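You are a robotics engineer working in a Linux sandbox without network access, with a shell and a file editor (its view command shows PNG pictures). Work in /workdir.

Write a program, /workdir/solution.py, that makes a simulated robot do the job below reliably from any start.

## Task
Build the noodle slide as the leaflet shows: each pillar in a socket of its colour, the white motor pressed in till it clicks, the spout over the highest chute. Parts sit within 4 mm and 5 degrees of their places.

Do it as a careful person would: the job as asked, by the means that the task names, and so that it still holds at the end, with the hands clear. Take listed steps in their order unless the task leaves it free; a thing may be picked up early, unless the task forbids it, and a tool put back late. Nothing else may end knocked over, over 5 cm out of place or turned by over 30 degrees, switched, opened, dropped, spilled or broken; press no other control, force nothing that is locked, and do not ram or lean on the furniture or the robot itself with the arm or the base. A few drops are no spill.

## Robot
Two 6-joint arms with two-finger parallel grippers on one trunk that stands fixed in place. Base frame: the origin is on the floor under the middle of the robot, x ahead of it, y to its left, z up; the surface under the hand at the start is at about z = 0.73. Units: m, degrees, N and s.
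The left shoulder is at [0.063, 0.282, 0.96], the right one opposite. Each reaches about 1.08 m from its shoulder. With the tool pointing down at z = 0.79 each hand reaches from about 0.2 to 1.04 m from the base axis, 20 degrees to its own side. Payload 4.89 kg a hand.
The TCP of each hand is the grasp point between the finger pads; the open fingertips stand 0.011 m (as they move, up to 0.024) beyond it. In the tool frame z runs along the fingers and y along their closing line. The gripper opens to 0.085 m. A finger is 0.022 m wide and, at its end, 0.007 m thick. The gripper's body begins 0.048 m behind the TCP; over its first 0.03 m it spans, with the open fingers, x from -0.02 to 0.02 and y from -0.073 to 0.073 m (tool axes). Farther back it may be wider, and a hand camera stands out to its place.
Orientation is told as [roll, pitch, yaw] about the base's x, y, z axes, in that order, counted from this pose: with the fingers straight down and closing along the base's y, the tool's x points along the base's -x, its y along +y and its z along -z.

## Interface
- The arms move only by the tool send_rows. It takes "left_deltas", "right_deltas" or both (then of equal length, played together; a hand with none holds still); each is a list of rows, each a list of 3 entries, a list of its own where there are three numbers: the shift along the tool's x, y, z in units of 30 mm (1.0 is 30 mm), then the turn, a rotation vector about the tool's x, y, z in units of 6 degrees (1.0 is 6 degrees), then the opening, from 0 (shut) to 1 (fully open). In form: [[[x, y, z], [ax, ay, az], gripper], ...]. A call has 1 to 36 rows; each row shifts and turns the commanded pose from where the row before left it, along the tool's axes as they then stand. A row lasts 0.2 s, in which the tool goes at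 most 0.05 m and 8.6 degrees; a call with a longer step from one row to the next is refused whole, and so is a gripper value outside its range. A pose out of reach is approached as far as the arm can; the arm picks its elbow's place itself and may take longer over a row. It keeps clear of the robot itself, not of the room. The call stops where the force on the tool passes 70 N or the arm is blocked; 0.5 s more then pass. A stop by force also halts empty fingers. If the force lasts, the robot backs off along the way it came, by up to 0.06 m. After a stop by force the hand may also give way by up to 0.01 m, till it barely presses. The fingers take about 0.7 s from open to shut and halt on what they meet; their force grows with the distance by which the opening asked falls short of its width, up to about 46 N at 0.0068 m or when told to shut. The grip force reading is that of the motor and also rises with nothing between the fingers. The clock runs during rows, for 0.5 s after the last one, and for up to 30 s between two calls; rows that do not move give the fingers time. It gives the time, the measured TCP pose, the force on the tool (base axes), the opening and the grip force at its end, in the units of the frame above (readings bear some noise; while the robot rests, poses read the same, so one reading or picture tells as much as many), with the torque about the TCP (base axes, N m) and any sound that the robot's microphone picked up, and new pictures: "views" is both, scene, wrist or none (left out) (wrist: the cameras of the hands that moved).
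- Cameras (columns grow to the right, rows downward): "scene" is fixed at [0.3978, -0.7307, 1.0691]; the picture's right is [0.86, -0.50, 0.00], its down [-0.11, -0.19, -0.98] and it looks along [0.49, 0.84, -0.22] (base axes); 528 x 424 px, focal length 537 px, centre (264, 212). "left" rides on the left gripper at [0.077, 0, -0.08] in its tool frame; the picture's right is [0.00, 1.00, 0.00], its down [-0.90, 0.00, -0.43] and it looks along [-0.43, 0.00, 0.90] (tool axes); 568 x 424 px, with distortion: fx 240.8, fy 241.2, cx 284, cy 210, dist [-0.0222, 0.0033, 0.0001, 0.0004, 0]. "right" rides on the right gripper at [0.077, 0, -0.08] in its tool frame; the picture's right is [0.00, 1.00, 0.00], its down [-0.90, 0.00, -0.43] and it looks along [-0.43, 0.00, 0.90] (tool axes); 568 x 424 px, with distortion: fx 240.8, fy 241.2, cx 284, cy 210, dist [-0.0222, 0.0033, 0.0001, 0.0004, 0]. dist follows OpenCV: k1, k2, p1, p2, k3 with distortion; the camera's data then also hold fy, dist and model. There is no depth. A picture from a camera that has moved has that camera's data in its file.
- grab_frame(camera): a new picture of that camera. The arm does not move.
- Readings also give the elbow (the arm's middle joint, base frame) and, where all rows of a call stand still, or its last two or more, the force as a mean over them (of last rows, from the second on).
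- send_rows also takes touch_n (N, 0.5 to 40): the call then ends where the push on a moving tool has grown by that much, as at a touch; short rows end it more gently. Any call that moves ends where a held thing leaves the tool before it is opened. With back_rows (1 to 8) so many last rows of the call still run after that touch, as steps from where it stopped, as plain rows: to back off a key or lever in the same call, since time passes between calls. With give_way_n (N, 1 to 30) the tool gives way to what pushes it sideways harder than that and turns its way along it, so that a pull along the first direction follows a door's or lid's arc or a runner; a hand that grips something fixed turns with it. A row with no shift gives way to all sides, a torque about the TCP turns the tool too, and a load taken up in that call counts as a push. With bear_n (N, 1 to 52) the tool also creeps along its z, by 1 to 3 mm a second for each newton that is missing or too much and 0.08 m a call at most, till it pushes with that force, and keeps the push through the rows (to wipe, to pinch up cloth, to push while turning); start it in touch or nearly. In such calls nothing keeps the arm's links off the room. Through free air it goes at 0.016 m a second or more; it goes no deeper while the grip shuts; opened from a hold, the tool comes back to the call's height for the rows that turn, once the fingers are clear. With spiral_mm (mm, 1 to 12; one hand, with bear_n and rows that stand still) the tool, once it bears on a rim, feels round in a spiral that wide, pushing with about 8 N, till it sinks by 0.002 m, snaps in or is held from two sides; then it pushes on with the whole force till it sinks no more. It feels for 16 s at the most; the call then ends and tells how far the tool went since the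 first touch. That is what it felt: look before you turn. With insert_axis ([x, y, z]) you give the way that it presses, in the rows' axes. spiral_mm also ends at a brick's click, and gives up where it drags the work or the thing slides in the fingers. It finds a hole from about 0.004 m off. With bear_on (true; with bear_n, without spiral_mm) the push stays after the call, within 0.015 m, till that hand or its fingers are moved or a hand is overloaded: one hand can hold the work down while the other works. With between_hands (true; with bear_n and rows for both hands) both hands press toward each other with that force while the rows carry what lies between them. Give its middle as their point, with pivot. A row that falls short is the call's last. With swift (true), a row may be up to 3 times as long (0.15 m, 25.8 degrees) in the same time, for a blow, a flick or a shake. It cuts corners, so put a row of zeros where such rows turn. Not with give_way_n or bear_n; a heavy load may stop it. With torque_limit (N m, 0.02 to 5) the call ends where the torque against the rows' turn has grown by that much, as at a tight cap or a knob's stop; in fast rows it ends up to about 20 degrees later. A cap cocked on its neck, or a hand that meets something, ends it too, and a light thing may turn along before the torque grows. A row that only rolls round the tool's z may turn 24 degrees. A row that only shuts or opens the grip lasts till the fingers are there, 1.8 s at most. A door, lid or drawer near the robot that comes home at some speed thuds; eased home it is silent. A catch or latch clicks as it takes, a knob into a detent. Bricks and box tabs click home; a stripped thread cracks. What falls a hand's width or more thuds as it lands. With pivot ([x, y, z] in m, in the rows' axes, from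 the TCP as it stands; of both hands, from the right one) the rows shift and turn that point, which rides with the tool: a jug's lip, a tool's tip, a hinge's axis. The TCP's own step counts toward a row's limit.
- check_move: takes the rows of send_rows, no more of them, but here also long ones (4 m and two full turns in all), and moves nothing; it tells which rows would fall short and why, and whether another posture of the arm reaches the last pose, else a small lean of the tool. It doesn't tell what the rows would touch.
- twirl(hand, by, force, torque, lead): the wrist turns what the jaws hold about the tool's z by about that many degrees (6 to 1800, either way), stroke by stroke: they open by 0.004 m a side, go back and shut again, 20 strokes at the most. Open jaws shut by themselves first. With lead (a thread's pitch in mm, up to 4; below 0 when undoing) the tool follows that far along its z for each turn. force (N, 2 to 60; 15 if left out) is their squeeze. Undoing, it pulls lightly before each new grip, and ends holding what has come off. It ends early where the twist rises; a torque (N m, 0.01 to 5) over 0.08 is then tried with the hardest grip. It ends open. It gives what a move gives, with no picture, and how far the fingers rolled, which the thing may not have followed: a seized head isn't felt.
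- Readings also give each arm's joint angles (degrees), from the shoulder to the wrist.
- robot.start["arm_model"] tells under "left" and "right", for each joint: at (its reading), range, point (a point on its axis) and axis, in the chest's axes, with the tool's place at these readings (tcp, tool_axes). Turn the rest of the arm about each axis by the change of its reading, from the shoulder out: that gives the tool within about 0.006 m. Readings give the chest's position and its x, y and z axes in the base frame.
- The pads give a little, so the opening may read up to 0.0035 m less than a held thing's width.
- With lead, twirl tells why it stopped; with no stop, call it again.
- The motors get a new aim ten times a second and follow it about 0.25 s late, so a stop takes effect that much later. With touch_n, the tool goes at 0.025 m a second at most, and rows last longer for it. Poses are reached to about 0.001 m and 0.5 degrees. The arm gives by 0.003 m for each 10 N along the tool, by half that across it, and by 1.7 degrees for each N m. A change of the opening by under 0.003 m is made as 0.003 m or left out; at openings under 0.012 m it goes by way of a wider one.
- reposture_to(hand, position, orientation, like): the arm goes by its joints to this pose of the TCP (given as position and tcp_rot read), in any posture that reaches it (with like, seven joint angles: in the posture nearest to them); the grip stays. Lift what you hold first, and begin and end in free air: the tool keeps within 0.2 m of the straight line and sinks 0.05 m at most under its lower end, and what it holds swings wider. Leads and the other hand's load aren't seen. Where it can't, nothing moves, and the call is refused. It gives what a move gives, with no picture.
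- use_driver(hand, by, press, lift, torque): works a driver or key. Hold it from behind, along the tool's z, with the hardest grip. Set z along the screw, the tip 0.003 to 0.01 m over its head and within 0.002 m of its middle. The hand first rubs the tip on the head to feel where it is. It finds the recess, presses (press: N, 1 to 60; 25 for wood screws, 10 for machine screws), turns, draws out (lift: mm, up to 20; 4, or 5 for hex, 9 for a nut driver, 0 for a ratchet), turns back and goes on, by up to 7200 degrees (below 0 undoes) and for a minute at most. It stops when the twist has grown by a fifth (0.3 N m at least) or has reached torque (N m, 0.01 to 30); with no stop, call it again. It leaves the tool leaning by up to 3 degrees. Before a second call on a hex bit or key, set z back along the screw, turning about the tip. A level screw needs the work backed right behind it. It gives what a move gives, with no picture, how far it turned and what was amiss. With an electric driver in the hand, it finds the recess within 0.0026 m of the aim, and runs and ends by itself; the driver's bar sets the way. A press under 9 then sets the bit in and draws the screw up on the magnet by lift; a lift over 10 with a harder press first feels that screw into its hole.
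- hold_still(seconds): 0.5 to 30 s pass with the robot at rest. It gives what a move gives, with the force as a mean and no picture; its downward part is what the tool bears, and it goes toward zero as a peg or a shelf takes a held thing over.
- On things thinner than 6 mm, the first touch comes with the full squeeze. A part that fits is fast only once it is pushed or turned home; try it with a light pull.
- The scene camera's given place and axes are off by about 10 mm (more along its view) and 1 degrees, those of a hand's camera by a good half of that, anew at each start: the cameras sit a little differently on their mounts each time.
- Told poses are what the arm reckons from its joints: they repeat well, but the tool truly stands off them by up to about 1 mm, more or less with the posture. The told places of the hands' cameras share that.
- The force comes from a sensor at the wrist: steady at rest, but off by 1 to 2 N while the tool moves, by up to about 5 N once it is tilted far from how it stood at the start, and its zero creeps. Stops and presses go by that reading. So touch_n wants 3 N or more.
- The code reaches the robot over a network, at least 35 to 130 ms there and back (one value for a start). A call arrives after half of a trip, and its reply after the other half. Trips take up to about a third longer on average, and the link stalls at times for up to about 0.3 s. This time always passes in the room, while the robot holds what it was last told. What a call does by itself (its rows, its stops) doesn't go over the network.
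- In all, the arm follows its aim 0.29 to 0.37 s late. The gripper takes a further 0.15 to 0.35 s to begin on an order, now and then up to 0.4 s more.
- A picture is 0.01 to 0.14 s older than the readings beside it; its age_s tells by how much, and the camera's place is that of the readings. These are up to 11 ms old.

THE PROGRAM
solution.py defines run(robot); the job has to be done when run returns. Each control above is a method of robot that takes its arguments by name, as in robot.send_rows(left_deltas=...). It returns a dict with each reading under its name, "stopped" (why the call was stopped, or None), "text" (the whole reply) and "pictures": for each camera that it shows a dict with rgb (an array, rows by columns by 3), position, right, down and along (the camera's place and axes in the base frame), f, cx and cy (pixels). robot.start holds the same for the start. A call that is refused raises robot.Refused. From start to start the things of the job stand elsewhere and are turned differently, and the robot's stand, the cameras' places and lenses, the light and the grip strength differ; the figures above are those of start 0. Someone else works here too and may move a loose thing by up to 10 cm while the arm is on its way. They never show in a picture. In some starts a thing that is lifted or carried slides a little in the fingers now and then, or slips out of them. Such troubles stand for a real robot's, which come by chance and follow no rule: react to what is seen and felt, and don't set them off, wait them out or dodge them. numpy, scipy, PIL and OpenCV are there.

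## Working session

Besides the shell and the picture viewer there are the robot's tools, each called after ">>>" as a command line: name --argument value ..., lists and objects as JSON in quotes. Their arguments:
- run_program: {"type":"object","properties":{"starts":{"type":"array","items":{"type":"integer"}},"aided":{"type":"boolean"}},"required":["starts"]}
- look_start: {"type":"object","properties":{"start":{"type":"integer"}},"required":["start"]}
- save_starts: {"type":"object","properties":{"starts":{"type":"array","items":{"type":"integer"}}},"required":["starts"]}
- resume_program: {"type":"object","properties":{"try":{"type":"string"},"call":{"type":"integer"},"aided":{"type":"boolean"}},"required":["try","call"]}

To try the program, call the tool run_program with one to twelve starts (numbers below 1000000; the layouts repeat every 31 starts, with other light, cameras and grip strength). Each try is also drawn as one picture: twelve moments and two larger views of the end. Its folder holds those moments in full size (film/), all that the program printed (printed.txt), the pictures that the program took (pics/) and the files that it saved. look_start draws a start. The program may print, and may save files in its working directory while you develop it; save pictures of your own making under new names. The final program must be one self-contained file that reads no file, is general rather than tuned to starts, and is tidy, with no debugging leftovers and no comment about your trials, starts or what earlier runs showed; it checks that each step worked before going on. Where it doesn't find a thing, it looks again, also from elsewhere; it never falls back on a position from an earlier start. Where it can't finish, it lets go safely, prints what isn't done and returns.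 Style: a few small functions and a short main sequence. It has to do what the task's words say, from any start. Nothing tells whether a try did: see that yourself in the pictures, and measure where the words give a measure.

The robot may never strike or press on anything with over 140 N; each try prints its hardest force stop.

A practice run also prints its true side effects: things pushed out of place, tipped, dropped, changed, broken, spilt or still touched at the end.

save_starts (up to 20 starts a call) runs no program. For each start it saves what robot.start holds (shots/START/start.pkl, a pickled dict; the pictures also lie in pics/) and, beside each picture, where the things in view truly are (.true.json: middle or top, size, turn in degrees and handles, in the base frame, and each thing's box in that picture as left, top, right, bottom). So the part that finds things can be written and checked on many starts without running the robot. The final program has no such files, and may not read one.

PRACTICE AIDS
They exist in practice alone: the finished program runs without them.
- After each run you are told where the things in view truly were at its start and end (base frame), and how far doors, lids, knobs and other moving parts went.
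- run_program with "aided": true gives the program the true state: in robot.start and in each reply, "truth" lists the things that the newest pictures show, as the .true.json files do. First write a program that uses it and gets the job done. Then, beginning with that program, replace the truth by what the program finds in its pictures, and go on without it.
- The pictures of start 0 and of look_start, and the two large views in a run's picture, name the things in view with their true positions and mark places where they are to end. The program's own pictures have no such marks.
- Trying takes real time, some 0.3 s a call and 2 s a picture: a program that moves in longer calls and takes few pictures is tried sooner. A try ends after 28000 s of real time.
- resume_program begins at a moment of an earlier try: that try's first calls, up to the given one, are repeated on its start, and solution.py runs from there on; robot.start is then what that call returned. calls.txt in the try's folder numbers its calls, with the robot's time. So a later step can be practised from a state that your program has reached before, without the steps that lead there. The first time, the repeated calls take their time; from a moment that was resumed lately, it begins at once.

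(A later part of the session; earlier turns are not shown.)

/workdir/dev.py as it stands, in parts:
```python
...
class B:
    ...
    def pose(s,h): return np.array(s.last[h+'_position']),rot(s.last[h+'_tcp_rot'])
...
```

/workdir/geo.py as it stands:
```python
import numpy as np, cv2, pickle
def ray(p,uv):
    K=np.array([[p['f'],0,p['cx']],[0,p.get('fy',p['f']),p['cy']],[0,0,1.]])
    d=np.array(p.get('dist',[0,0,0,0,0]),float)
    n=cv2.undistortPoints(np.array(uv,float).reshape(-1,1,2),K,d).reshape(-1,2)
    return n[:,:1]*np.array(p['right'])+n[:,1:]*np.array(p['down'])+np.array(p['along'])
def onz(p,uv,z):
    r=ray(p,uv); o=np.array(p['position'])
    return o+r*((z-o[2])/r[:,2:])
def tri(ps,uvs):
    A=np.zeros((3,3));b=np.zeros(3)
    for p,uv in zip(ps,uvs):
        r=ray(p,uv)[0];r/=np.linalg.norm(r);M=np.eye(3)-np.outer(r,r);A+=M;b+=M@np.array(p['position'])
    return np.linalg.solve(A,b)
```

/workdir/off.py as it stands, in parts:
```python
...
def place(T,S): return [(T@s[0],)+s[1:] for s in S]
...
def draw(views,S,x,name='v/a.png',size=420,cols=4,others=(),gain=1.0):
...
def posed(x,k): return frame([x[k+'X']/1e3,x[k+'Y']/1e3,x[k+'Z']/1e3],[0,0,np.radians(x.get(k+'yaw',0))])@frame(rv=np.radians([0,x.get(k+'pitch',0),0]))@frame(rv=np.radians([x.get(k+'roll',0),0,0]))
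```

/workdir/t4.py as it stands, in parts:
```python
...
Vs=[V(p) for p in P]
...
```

View /workdir/v/a.png

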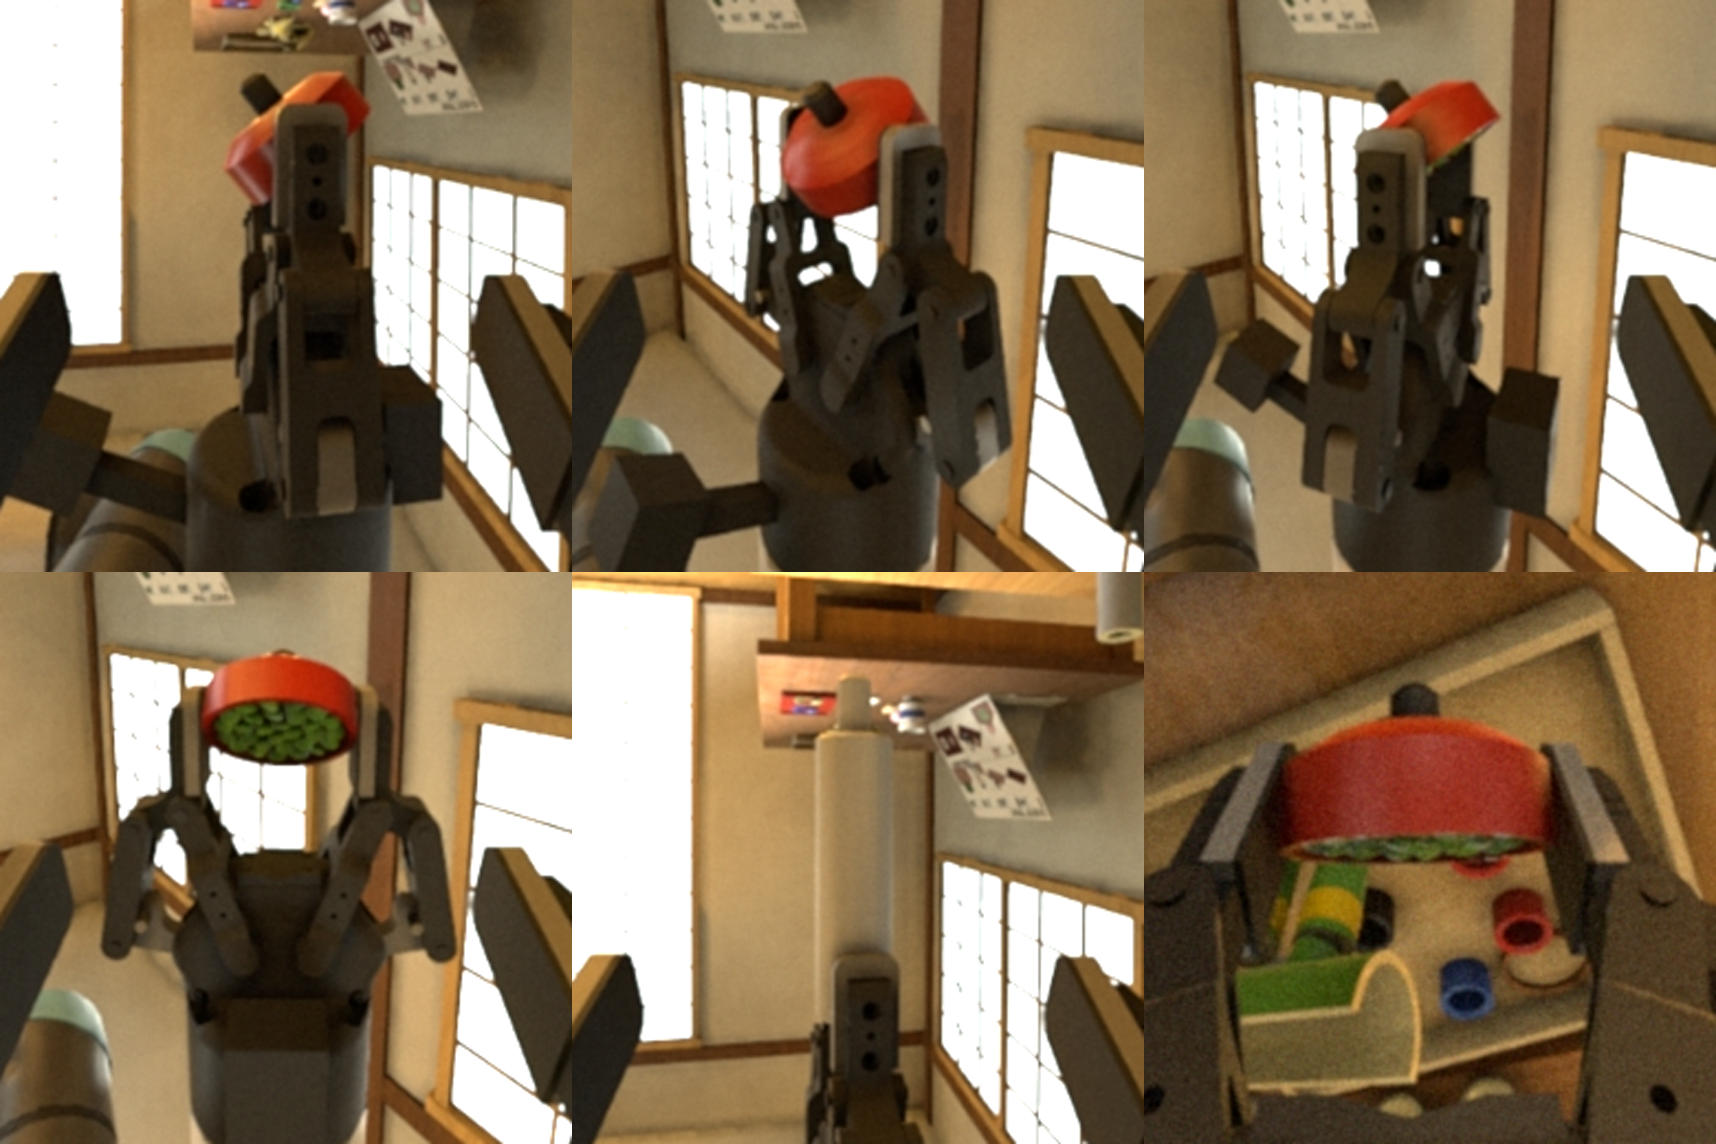

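```bash
cd /workdir; cat > t8.py <<'E'
from t5 import *
import geo
z=pickle.load(open('x_all2.pkl','rb'))
Q=pickle.load(open('runs/008_start0/p.pkl','rb'));W=[V(p) for p in Q]
f=lambda s,sg=3:{k:sg for k in s.split()}
def dish(x): return place(posed(x,'d'),[cyl(x['dr'],-.1,0),cyl(x['dr1'],-x['dh'],-x['dh']+.1),cyl(x['dr1']-.5,-x['dh'],-1,edge=False),cyl(x['dr2'],0,.02),cyl(16,-x['dh']-2,-x['dh'],edge=False),cyl(x['dp'],-x['dz'],-x['sz'])])
z.update(dr=28,dr1=27,dr2=25,dh=16,sz=21,dp=5.8,dz=35,dyaw=71,dpitch=41,dX=717,dY=12,dZ=761)
z=fit(dish,[Vs[i] for i in(0,1,7,17,18,19,20,21)]+[W[11]],z,f('dX dY dZ dr dr1 dh dr2')|f('dyaw dpitch',20),(4,3,3,2,2),quiet=False)
def tool(p,h='right'):
    T=np.eye(4);T[:3,3]=p['read'][h+'_position'];T[:3,:3]=Rot.from_euler('xyz',p['read'][h+'_tcp_rot'],degrees=True).as_matrix()@np.diag([-1,1,-1.]);return T
vs=[]
for i in(12,13,14,15,16,17):
    v=V(Q[i]);v.mask[:]=0;v.told=np.linalg.inv(tool(Q[i]))@v.told;v.told=np.diag([-1,1,-1,1.])@v.told;vs.append(v)
z.update(dX=4.6,dY=0,dZ=-3,dyaw=0,dpitch=41)
fing=[box((-11,s*28-(s<0)*9,-20),(11,s*28+(s>0)*9,60)) for s in(1,-1)]
z=fit(dish,vs,z,f('dX dY dZ dyaw dpitch'),(8,6,4,3),others=fing)
z=fit(dish,vs,z,f('dX dY dZ dyaw dpitch dr dr1 dh dr2 dp dz sz'),(6,4,3,3,2,2),others=fing)
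draw(vs,dish(z),z,size=330,cols=6,others=fing,gain=1.2);top=cv2.imread('v/a.png')
L=pickle.load(open('runs/004_start0/leaf.pkl','rb'))
def tr(l):
    ps=[]
    for i,uv in l:
        v=V(dict(L[i],hand='left',read={'left_width':0}));T=v.pose(z);ps.append(dict(L[i],right=T[:3,0],down=T[:3,1],along=T[:3,2],position=T[:3,3]))
    return 1e3*geo.tri(ps,[(567-uv[0],423-uv[1]) for i,uv in l])
print('top right',tr([(1,(1055-568,161)),(0,(1497-1136,154)),(5,(1502-1136,458-424))]))
def onz(v,uv,h): T=v.pose(z);return 1e3*geo.onz(dict(v.p,right=T[:3,0],down=T[:3,1],along=T[:3,2],position=T[:3,3]),uv,h)
v=lambda i:V(dict(L[i],hand='left',read={'left_width':0}))
print('bottom',onz(v(8),[(567-157,423-(1229-848))],.732),onz(v(6),[(567-(1520-1136),423-(1187-848))],.732))
print('chute rack',onz(Vs[10],[(130+(662-600)/3,130+140/3),(130+(1298-600)/3,130+148/3)],.752),onz(Vs[13],[(1236-1136,1040-848),(1541-1136,1000-848)],.752))
E
python3 t8.py
```

```text
mad 0.611 942 dX=717.02 dY=12.28 dZ=760.97 dr=26.83 dr1=26.63 dh=15.81 dr2=23.94 dyaw=73.36 dpitch=40.30
mad 0.857 713 dX=5.88 dY=-0.15 dZ=-3.95 dyaw=1.46 dpitch=41.14
mad 0.561 718 dX=6.27 dY=-0.59 dZ=-3.93 dyaw=1.97 dpitch=40.61 dr=27.66 dr1=27.92 dh=15.83 dr2=24.98 dp=5.52 dz=33.62 sz=21.55
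top right [1149.54  253.67  995.91]
bottom [[971.79 664.92 732.  ]] [[1000.44  242.14  732.  ]]
chute rack [[693.31 368.84 752.  ]
 [693.29 516.76 752.  ]] [[941.7  367.97 752.  ]
 [693.63 366.81 752.  ]]
```

View /workdir/v/a.png

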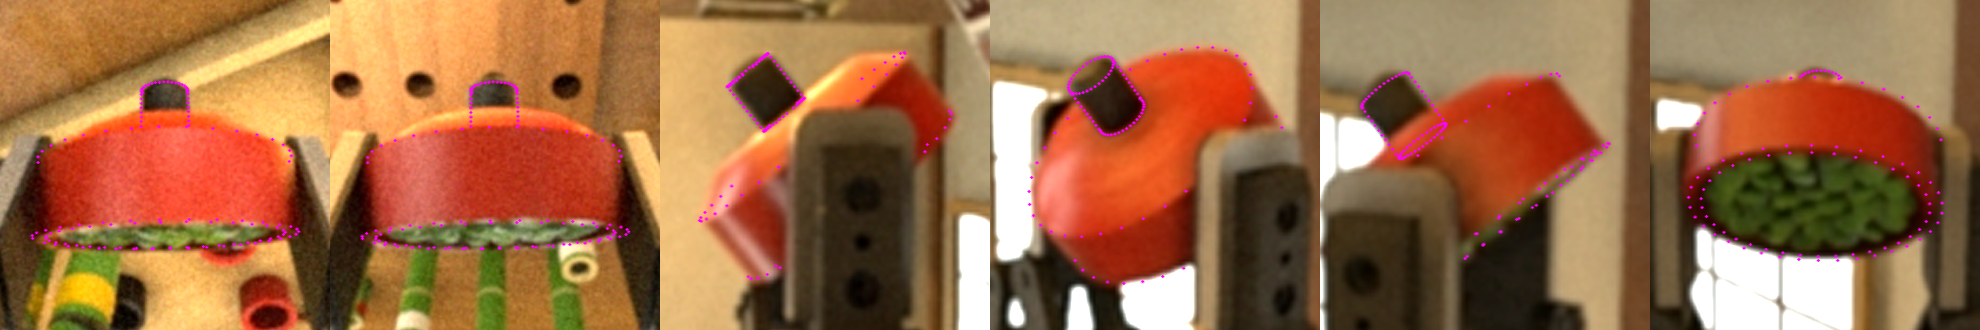

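```bash
cd /workdir; mkdir -p src
cat > src/a_geo.py <<'E'
"""Builds the noodle slide of the leaflet, finding and checking every part with the hand cameras."""
import itertools
from collections import namedtuple

import cv2
import numpy as np
from scipy.spatial.transform import Rotation

MM = 0.001
FAR = 9.0
TABLE_Z = 0.73
UP = np.array([0.0, 0.0, 1.0])


class Trouble(Exception):
    """A step did not work out."""


# ---------------------------------------------------------------- frames and solids

def frame(at=(0, 0, 0), turn=(0, 0, 0)):
    """Pose matrix from a place in mm and a rotation vector in degrees; both may be stacks."""
    at, turn = np.broadcast_arrays(np.asarray(at, float), np.asarray(turn, float))
    pose = np.zeros(at.shape[:-1] + (4, 4))
    pose[..., :3, :3] = Rotation.from_rotvec(np.radians(turn).reshape(-1, 3)).as_matrix().reshape(at.shape + (3,))
    pose[..., :3, 3] = at * MM
    pose[..., 3, 3] = 1
    return pose


def spins(count):
    return frame(turn=np.outer(np.arange(count) * 360 / count, UP))


def carried(pose, points):
    return points @ np.swapaxes(pose[..., :3, :3], -1, -2) + pose[..., None, :3, 3]


def shifted(pose, by):
    pose = pose.copy()
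    pose[..., :3, 3] += by
    return pose


def turn_between(a, b):
    """Rotation vector in degrees, in the axes of a, that turns a into b."""
    return np.degrees(Rotation.from_matrix(np.swapaxes(a[..., :3, :3], -1, -2) @ b[..., :3, :3]).as_rotvec())


def length(v):
    return np.linalg.norm(v, axis=-1)


def unit(v):
    return v / (length(v)[..., None] + 1e-12)


def angle(a, b):
    return np.degrees(np.arccos(np.clip((unit(a) * unit(b)).sum(-1), -1, 1)))


Solid = namedtuple("Solid", "pose low high radius colour edged")


def box(low, high, colour, pose=np.eye(4), edged=True):
    return Solid(pose, np.array(low) * MM, np.array(high) * MM, FAR, colour, edged)


def rod(radius, bottom, top, colour, pose=np.eye(4), edged=True):
    solid = box((-radius, -radius, bottom), (radius, radius, top), colour, pose, edged)
    return solid._replace(radius=radius * MM)


def disc(radius, height, colour, pose=np.eye(4)):
    return rod(radius, height - 0.2, height, colour, pose)


def posed(pose, solids):
    return [solid._replace(pose=pose @ solid.pose) for solid in solids]


def distance(points, solids):
    """How far each point is from the nearest of the solids."""
    nearest = np.full(len(points), FAR, points.dtype)
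    for solid in solids:
        local = ((points - solid.pose[:3, 3]) @ solid.pose[:3, :3]).T
        out = np.maximum(np.maximum(solid.low[:, None] - local, local - solid.high[:, None]), 0) ** 2
        round_ = np.maximum(np.sqrt(local[0] ** 2 + local[1] ** 2) - solid.radius, 0) ** 2
        nearest = np.minimum(nearest, np.sqrt(np.maximum(out[0] + out[1], round_) + out[2]))
    return nearest


def cast(origin, rays, solids):
    """Range and index of the first solid that each ray meets (FAR where it meets none)."""
    poses, low, high, radius = (np.array([solid[i] for solid in solids]) for i in range(4))
    start = (origin - poses[:, None, :3, 3]) @ poses[:, :3, :3]
    way = rays @ poses[:, :3, :3] + 1e-12
    a, b = (low[:, None] - start) / way, (high[:, None] - start) / way
    square = (way[..., :2] ** 2).sum(-1)
    middle = -(way[..., :2] * start[..., :2]).sum(-1) / square
    spread = middle ** 2 - ((start[..., :2] ** 2).sum(-1) - radius[:, None] ** 2) / square
    half = np.sqrt(np.maximum(spread, 0))
    enter = np.maximum(np.minimum(a, b).max(-1), middle - half)
    leave = np.minimum(np.maximum(a, b).min(-1), middle + half)
    ranges = np.where((enter < leave) & (enter > 0), enter, FAR)
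    return ranges.min(0), ranges.argmin(0)


def beads(start, end, radius, spacing=None):
    """Spheres (x, y, z, radius) in a row."""
    start, end = np.array(start, float), np.array(end, float)
    count = int(np.ceil(length(end - start) / (spacing or 1.2 * radius))) + 1
    return np.c_[np.linspace(start, end, count), np.full(count, radius)]

E
cat > src/c_arm.py <<'E'

# ---------------------------------------------------------------- the arm's geometry

UPPER_ARM, FOREARM, ELBOW_SIDE, WRIST_SIDE, WRIST_LINK, TOOL_LENGTH = 0.425, 0.392, 0.007, 0.134, 0.1, 0.242
JOINT_LOW = np.radians([-60, -40, 10, -115, 22, -170])
JOINT_HIGH = np.radians([75, 105, 150, 65, 158, 170])
FULL_OPENING = 0.085
CAMERA_MOUNT = frame((77, 0, -80), (0, -25.5, 0)) @ frame(turn=(0, 0, 90))
TOOL_DOWN = frame(turn=(0, 180, 0))


def fingertip(opening):
    """How far the fingertips stand beyond the TCP."""
    return np.sqrt(0.0575 ** 2 - (opening / 2 - 0.0057) ** 2) - 0.033


def hand_hull(opening):
    """Spheres that fill the gripper with its camera, in the tool frame."""
    half, tip, share = opening / 2 / MM, fingertip(opening) / MM, opening / FULL_OPENING
    crank = (57 + 6 * share, -64 - 23 * share)
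    rows = [beads((x, half + 4, tip - 3.5), (x, half + 4, tip - 35), 5, 8) for x in (-7.5, 0, 7.5)]
    rows.append(beads((0, half + 6, tip - 14), (0, half + 8, tip - 34), 7))
    for x in (-1, 1):
        rows += [beads((6 * x, half + 11, tip - 39), (7 * x, half + 25, tip - 51), 7.5),
                 beads((8 * x, half + 26, tip - 58), (8 * x, *crank), 7.5),
                 beads((13 * x, half + 7.5, tip - 45), (13 * x, 20, -70), 7.5)]
    rows += [beads((0, 0, -82), (0, 40, -82), 20), beads((-22, 16, -103), (22, 16, -103), 16, 44)]
    finger = np.vstack(rows)
    body = [beads((0, 0, -125), (0, 0, -285), 44, 40), beads((-40, 0, -83), (-40, 0, -106), 21),
            beads((75, 0, -92), (75, 0, -92), 25), beads((48, 0, -104), (48, 0, -104), 12)]
    return np.vstack([finger, finger * (1, -1, 1, 1), *body]) * MM


class Arm:
    """Kinematics on the elbow-up branch. Joints: pan, shoulder, elbow, wrist pitch, wrist bend, roll."""

    def __init__(self, side, start):
        self.side = side
        self.base = np.add(start["chest position"], start["arm_model"][side]["point"][0])
        self.mirror = np.array([1, -1 if side == "left" else 1, 1])

    @staticmethod
    def plane(pan):
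        zero = np.zeros_like(pan)
        return np.stack([np.cos(pan), np.sin(pan), zero], -1), np.stack([-np.sin(pan), np.cos(pan), zero], -1)

    def joints(self, tool):
        """Joint angles for tool poses, NaN where a pose is out of reach."""
        x_axis, z_axis = tool[..., :3, 0] * self.mirror, tool[..., :3, 2] * self.mirror
        wrist = (tool[..., :3, 3] - self.base) * self.mirror - TOOL_LENGTH * z_axis
        pan = np.arctan2(wrist[..., 1], wrist[..., 0]) - np.arcsin(np.minimum(WRIST_SIDE / length(wrist[..., :2]), 1))
        ahead, inward = self.plane(pan)
        link = unit(np.cross(z_axis, inward))
        wrist = wrist - WRIST_LINK * link
        out, up = (wrist * ahead).sum(-1), wrist[..., 2]
        elbow = np.arccos(np.clip((out ** 2 + up ** 2 - UPPER_ARM ** 2 - FOREARM ** 2) / (2 * UPPER_ARM * FOREARM), -1, 1))
        shoulder = np.arctan2(out, up) - np.arctan2(FOREARM * np.sin(elbow), UPPER_ARM + FOREARM * np.cos(elbow))
        pitch = np.arctan2(-link[..., 2], (link * ahead).sum(-1))
        bend = np.radians(angle(z_axis, inward))
        roll = np.arctan2((x_axis * np.cross(link, z_axis)).sum(-1), -(x_axis * link).sum(-1))
        return np.stack([pan, shoulder, elbow, pitch, bend, roll], -1)

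    @staticmethod
    def allowed(joints):
        return ((joints > JOINT_LOW) & (joints < JOINT_HIGH)).all(-1)

    def chain(self, joints):
        """Tool poses and the spheres that fill forearm and wrist."""
        pan, shoulder, elbow, pitch, bend, roll = (joints[..., i, None] for i in range(6))
        ahead, inward = self.plane(pan[..., 0])
        joint = ELBOW_SIDE * inward + UPPER_ARM * (np.sin(shoulder) * ahead + np.cos(shoulder) * UP)
        first = joint + FOREARM * (np.sin(shoulder + elbow) * ahead + np.cos(shoulder + elbow) * UP)
        second = first + (WRIST_SIDE - ELBOW_SIDE) * inward
        link = np.cos(pitch) * ahead - np.sin(pitch) * UP
        z_axis = np.cos(bend) * inward + np.sin(bend) * np.cross(inward, link)
        x_axis = np.sin(roll) * np.cross(link, z_axis) - np.cos(roll) * link
        tool = np.zeros(joints.shape[:-1] + (4, 4))
        tool[..., :3, 0], tool[..., :3, 2] = x_axis * self.mirror, z_axis * self.mirror
        tool[..., :3, 1] = np.cross(tool[..., :3, 2], tool[..., :3, 0])
        tool[..., :3, 3] = (second + WRIST_LINK * link + TOOL_LENGTH * z_axis) * self.mirror + self.base
        tool[..., 3, 3] = 1
        links = ([joint + share * (first - joint) for share in np.linspace(0, 1, 9)]
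                 + [first + step * inward for step in (-0.02, 0.045, 0.09)]
                 + [second + step * link for step in (-0.02, 0.02, 0.06)])
        return tool, np.stack(links, -2) * self.mirror + self.base


LINK_RADII = np.array([0.07, 0.06] + [0.048] * 7 + [0.05] * 6)

E
cat > t9.py <<'E'
exec(open('src/a_geo.py').read()+open('src/c_arm.py').read())
import pickle
np.set_printoptions(precision=2,suppress=True,linewidth=170)
S=pickle.load(open('shots/0/start.pkl','rb'))
print({tuple(pickle.load(open(f'shots/{i}/start.pkl','rb'))['arm_model']['left']['point'][0]) for i in range(31)},CAMERA_MOUNT)
for p in pickle.load(open('runs/006_start0/p.pkl','rb'))[::2]:
    a=Arm(p['hand'],S);T=np.eye(4);T[:3,:3]=p['R'];T[:3,3]=p['tcp'];q=a.joints(T)
    print(p['hand'],np.degrees(q),p['read'][p['hand']+'_joint angles'],np.abs(a.chain(q)[0]-T).max().round(6))
print(len(hand_hull(.05)))
E
python3 t9.py
```

```text
{(0.06, 0.42, 0.0)} [[ 0.   -0.9  -0.43  0.08]
 [ 1.    0.    0.    0.  ]
 [ 0.   -0.43  0.9  -0.08]
 [ 0.    0.    0.    1.  ]]
left [ 6.48 71.35  3.28 24.46 87.25  5.8 ] [6.5, 71.5, 0.0, 3.0, 50.0, 87.2, 5.8] 0.0
left [10.4  41.69 69.2   0.03 89.8  80.5 ] [10.4, 41.7, 0.0, 69.2, 110.8, 89.8, 80.5] 0.0
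left [-2.17 46.97 66.99 10.29 66.43 65.57] [-2.2, 47.0, 0.0, 66.9, 103.6, 66.4, 65.6] 0.0
left [   6.04   43.89   65.23    0.03   90.28 -128.76] [6.0, 43.9, 0.0, 65.2, 109.1, 90.3, -128.8] 0.0
left [-10.86  39.41  81.66  25.12  94.51  -9.74] [-10.8, 39.4, 0.0, 81.6, 95.9, 94.5, -9.7] 0.0
left [-23.67  32.75 132.94 -42.15  73.83 -17.1 ] [-23.7, 32.8, 0.0, 132.9, 207.9, 73.8, -17.1] 0.0
left [-11.51  63.03  30.87  25.27  94.84 -10.12] [-11.5, 63.0, 0.0, 30.9, 68.7, 94.9, -10.1] 0.0
right [16.47 46.83 70.78 24.58 82.98 14.76] [16.5, 46.8, 0.0, 70.9, 93.1, 83.0, 14.8] 0.0
right [ 11.27  29.26 110.67  -7.32  71.88 -67.84] [11.3, 29.3, 0.0, 110.7, 147.3, 71.9, -67.8] 0.0
right [24.01 43.2  67.85  0.37 89.84 24.01] [24.0, 43.2, 0.0, 67.8, 110.7, 89.9, 24.0] 0.0
right [ 9.3  65.57  2.47 16.86 87.11  8.8 ] [9.3, 65.6, 0.0, 2.5, 51.2, 87.1, 8.8] 0.0
right [ 16.4   18.31  90.38 -15.88  47.86 -67.32] [16.4, 18.3, 0.0, 90.4, 124.5, 47.9, -67.4] 0.0
125
```

```bash
cd /workdir; ls -la . src runs; cat src/a_geo.py; cat src/c_arm.py
```

```text
.:
total 108
drwxr-xr-x  9 agent agent 4096 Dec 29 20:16 .
drwxr-xr-x 22 root  root  4096 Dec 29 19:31 ..
drwxr-xr-x  2 agent agent 4096 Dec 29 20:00 __pycache__
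-rw-r--r--  1 agent agent 2659 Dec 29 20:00 dev.py
-rw-r--r--  1 agent agent  653 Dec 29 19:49 geo.py
-rw-r--r--  1 agent agent 7476 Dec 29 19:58 off.py
drwxr-xr-x  2 agent agent 4096 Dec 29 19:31 pics
drwxr-xr-x  8 agent agent 4096 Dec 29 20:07 runs
drwxr-xr-x 35 agent agent 4096 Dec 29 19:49 shots
-rw-r--r--  1 agent agent 3271 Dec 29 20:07 solution.py
drwxr-xr-x  2 agent agent 4096 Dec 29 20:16 src
drwxr-xr-x  3 agent agent 4096 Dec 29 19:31 start0
-rw-r--r--  1 agent agent  928 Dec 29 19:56 t1.py
-rw-r--r--  1 agent agent 1344 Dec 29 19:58 t2.py
-rw-r--r--  1 agent agent 1426 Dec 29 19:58 t3.py
-rw-r--r--  1 agent agent 1379 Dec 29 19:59 t4.py
-rw-r--r--  1 agent agent 2816 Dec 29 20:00 t5.py
-rw-r--r--  1 agent agent 1196 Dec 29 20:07 t6.py
-rw-r--r--  1 agent agent  960 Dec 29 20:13 t7.py
-rw-r--r--  1 agent agent 2159 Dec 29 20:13 t8.py
-rw-r--r--  1 agent agent  594 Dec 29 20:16 t9.py
drwxr-xr-x  2 agent agent 4096 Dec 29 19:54 v
-rw-r--r--  1 agent agent 1896 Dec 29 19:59 x_all.pkl
-rw-r--r--  1 agent agent 3186 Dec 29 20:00 x_all2.pkl
-rw-r--r--  1 agent agent 1194 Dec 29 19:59 x_tub.pkl

runs:
total 32
drwxr-xr-x 8 agent agent 4096 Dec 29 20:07 .
drwxr-xr-x 9 agent agent 4096 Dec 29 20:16 ..
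drwxr-xr-x 3 agent agent 4096 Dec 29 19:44 002_start1
drwxr-xr-x 4 agent agent 4096 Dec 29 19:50 004_start0
drwxr-xr-x 4 agent agent 4096 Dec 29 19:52 005_start0
drwxr-xr-x 4 agent agent 4096 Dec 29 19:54 006_start0
drwxr-xr-x 4 agent agent 4096 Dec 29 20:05 007_start0
drwxr-xr-x 4 agent agent 4096 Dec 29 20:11 008_start0

src:
total 20
drwxr-xr-x 2 agent agent 4096 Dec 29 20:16 .
drwxr-xr-x 9 agent agent 4096 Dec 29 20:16 ..
-rw-r--r-- 1 agent agent 3961 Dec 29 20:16 a_geo.py
-rw-r--r-- 1 agent agent 4822 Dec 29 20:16 c_arm.py
"""Builds the noodle slide of the leaflet, finding and checking every part with the hand cameras."""
import itertools
from collections import namedtuple

import cv2
import numpy as np
from scipy.spatial.transform import Rotation

MM = 0.001
FAR = 9.0
TABLE_Z = 0.73
UP = np.array([0.0, 0.0, 1.0])


class Trouble(Exception):
    """A step did not work out."""


# ---------------------------------------------------------------- frames and solids

def frame(at=(0, 0, 0), turn=(0, 0, 0)):
    """Pose matrix from a place in mm and a rotation vector in degrees; both may be stacks."""
    at, turn = np.broadcast_arrays(np.asarray(at, float), np.asarray(turn, float))
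    pose = np.zeros(at.shape[:-1] + (4, 4))
    pose[..., :3, :3] = Rotation.from_rotvec(np.radians(turn).reshape(-1, 3)).as_matrix().reshape(at.shape + (3,))
    pose[..., :3, 3] = at * MM
    pose[..., 3, 3] = 1
    return pose


def spins(count):
    return frame(turn=np.outer(np.arange(count) * 360 / count, UP))


def carried(pose, points):
    return points @ np.swapaxes(pose[..., :3, :3], -1, -2) + pose[..., None, :3, 3]


def shifted(pose, by):
    pose = pose.copy()
    pose[..., :3, 3] += by
    return pose


def turn_between(a, b):
    """Rotation vector in degrees, in the axes of a, that turns a into b."""
    return np.degrees(Rotation.from_matrix(np.swapaxes(a[..., :3, :3], -1, -2) @ b[..., :3, :3]).as_rotvec())


def length(v):
    return np.linalg.norm(v, axis=-1)


def unit(v):
    return v / (length(v)[..., None] + 1e-12)


def angle(a, b):
    return np.degrees(np.arccos(np.clip((unit(a) * unit(b)).sum(-1), -1, 1)))


Solid = namedtuple("Solid", "pose low high radius colour edged")


def box(low, high, colour, pose=np.eye(4), edged=True):
    return Solid(pose, np.array(low) * MM, np.array(high) * MM, FAR, colour, edged)


def rod(radius, bottom, top, colour, pose=np.eye(4), edged=True):
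    solid = box((-radius, -radius, bottom), (radius, radius, top), colour, pose, edged)
    return solid._replace(radius=radius * MM)


def disc(radius, height, colour, pose=np.eye(4)):
    return rod(radius, height - 0.2, height, colour, pose)


def posed(pose, solids):
    return [solid._replace(pose=pose @ solid.pose) for solid in solids]


def distance(points, solids):
    """How far each point is from the nearest of the solids."""
    nearest = np.full(len(points), FAR, points.dtype)
    for solid in solids:
        local = ((points - solid.pose[:3, 3]) @ solid.pose[:3, :3]).T
        out = np.maximum(np.maximum(solid.low[:, None] - local, local - solid.high[:, None]), 0) ** 2
        round_ = np.maximum(np.sqrt(local[0] ** 2 + local[1] ** 2) - solid.radius, 0) ** 2
        nearest = np.minimum(nearest, np.sqrt(np.maximum(out[0] + out[1], round_) + out[2]))
    return nearest


def cast(origin, rays, solids):
    """Range and index of the first solid that each ray meets (FAR where it meets none)."""
    poses, low, high, radius = (np.array([solid[i] for solid in solids]) for i in range(4))
    start = (origin - poses[:, None, :3, 3]) @ poses[:, :3, :3]
    way = rays @ poses[:, :3, :3] + 1e-12
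    a, b = (low[:, None] - start) / way, (high[:, None] - start) / way
    square = (way[..., :2] ** 2).sum(-1)
    middle = -(way[..., :2] * start[..., :2]).sum(-1) / square
    spread = middle ** 2 - ((start[..., :2] ** 2).sum(-1) - radius[:, None] ** 2) / square
    half = np.sqrt(np.maximum(spread, 0))
    enter = np.maximum(np.minimum(a, b).max(-1), middle - half)
    leave = np.minimum(np.maximum(a, b).min(-1), middle + half)
    ranges = np.where((enter < leave) & (enter > 0), enter, FAR)
    return ranges.min(0), ranges.argmin(0)


def beads(start, end, radius, spacing=None):
    """Spheres (x, y, z, radius) in a row."""
    start, end = np.array(start, float), np.array(end, float)
    count = int(np.ceil(length(end - start) / (spacing or 1.2 * radius))) + 1
    return np.c_[np.linspace(start, end, count), np.full(count, radius)]


# ---------------------------------------------------------------- the arm's geometry

UPPER_ARM, FOREARM, ELBOW_SIDE, WRIST_SIDE, WRIST_LINK, TOOL_LENGTH = 0.425, 0.392, 0.007, 0.134, 0.1, 0.242
JOINT_LOW = np.radians([-60, -40, 10, -115, 22, -170])
JOINT_HIGH = np.radians([75, 105, 150, 65, 158, 170])
FULL_OPENING = 0.085
CAMERA_MOUNT = frame((77, 0, -80), (0, -25.5, 0)) @ frame(turn=(0, 0, 90))
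TOOL_DOWN = frame(turn=(0, 180, 0))


def fingertip(opening):
    """How far the fingertips stand beyond the TCP."""
    return np.sqrt(0.0575 ** 2 - (opening / 2 - 0.0057) ** 2) - 0.033


def hand_hull(opening):
    """Spheres that fill the gripper with its camera, in the tool frame."""
    half, tip, share = opening / 2 / MM, fingertip(opening) / MM, opening / FULL_OPENING
    crank = (57 + 6 * share, -64 - 23 * share)
    rows = [beads((x, half + 4, tip - 3.5), (x, half + 4, tip - 35), 5, 8) for x in (-7.5, 0, 7.5)]
    rows.append(beads((0, half + 6, tip - 14), (0, half + 8, tip - 34), 7))
    for x in (-1, 1):
        rows += [beads((6 * x, half + 11, tip - 39), (7 * x, half + 25, tip - 51), 7.5),
                 beads((8 * x, half + 26, tip - 58), (8 * x, *crank), 7.5),
                 beads((13 * x, half + 7.5, tip - 45), (13 * x, 20, -70), 7.5)]
    rows += [beads((0, 0, -82), (0, 40, -82), 20), beads((-22, 16, -103), (22, 16, -103), 16, 44)]
    finger = np.vstack(rows)
    body = [beads((0, 0, -125), (0, 0, -285), 44, 40), beads((-40, 0, -83), (-40, 0, -106), 21),
            beads((75, 0, -92), (75, 0, -92), 25), beads((48, 0, -104), (48, 0, -104), 12)]
    return np.vstack([finger, finger * (1, -1, 1, 1), *body]) * MM


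class Arm:
    """Kinematics on the elbow-up branch. Joints: pan, shoulder, elbow, wrist pitch, wrist bend, roll."""

    def __init__(self, side, start):
        self.side = side
        self.base = np.add(start["chest position"], start["arm_model"][side]["point"][0])
        self.mirror = np.array([1, -1 if side == "left" else 1, 1])

    @staticmethod
    def plane(pan):
        zero = np.zeros_like(pan)
        return np.stack([np.cos(pan), np.sin(pan), zero], -1), np.stack([-np.sin(pan), np.cos(pan), zero], -1)

    def joints(self, tool):
        """Joint angles for tool poses, NaN where a pose is out of reach."""
        x_axis, z_axis = tool[..., :3, 0] * self.mirror, tool[..., :3, 2] * self.mirror
        wrist = (tool[..., :3, 3] - self.base) * self.mirror - TOOL_LENGTH * z_axis
        pan = np.arctan2(wrist[..., 1], wrist[..., 0]) - np.arcsin(np.minimum(WRIST_SIDE / length(wrist[..., :2]), 1))
        ahead, inward = self.plane(pan)
        link = unit(np.cross(z_axis, inward))
        wrist = wrist - WRIST_LINK * link
        out, up = (wrist * ahead).sum(-1), wrist[..., 2]
        elbow = np.arccos(np.clip((out ** 2 + up ** 2 - UPPER_ARM ** 2 - FOREARM ** 2) / (2 * UPPER_ARM * FOREARM), -1, 1))
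        shoulder = np.arctan2(out, up) - np.arctan2(FOREARM * np.sin(elbow), UPPER_ARM + FOREARM * np.cos(elbow))
        pitch = np.arctan2(-link[..., 2], (link * ahead).sum(-1))
        bend = np.radians(angle(z_axis, inward))
        roll = np.arctan2((x_axis * np.cross(link, z_axis)).sum(-1), -(x_axis * link).sum(-1))
        return np.stack([pan, shoulder, elbow, pitch, bend, roll], -1)

    @staticmethod
    def allowed(joints):
        return ((joints > JOINT_LOW) & (joints < JOINT_HIGH)).all(-1)

    def chain(self, joints):
        """Tool poses and the spheres that fill forearm and wrist."""
        pan, shoulder, elbow, pitch, bend, roll = (joints[..., i, None] for i in range(6))
        ahead, inward = self.plane(pan[..., 0])
        joint = ELBOW_SIDE * inward + UPPER_ARM * (np.sin(shoulder) * ahead + np.cos(shoulder) * UP)
        first = joint + FOREARM * (np.sin(shoulder + elbow) * ahead + np.cos(shoulder + elbow) * UP)
        second = first + (WRIST_SIDE - ELBOW_SIDE) * inward
        link = np.cos(pitch) * ahead - np.sin(pitch) * UP
        z_axis = np.cos(bend) * inward + np.sin(bend) * np.cross(inward, link)
        x_axis = np.sin(roll) * np.cross(link, z_axis) - np.cos(roll) * link
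        tool = np.zeros(joints.shape[:-1] + (4, 4))
        tool[..., :3, 0], tool[..., :3, 2] = x_axis * self.mirror, z_axis * self.mirror
        tool[..., :3, 1] = np.cross(tool[..., :3, 2], tool[..., :3, 0])
        tool[..., :3, 3] = (second + WRIST_LINK * link + TOOL_LENGTH * z_axis) * self.mirror + self.base
        tool[..., 3, 3] = 1
        links = ([joint + share * (first - joint) for share in np.linspace(0, 1, 9)]
                 + [first + step * inward for step in (-0.02, 0.045, 0.09)]
                 + [second + step * link for step in (-0.02, 0.02, 0.06)])
        return tool, np.stack(links, -2) * self.mirror + self.base


LINK_RADII = np.array([0.07, 0.06] + [0.048] * 7 + [0.05] * 6)
```

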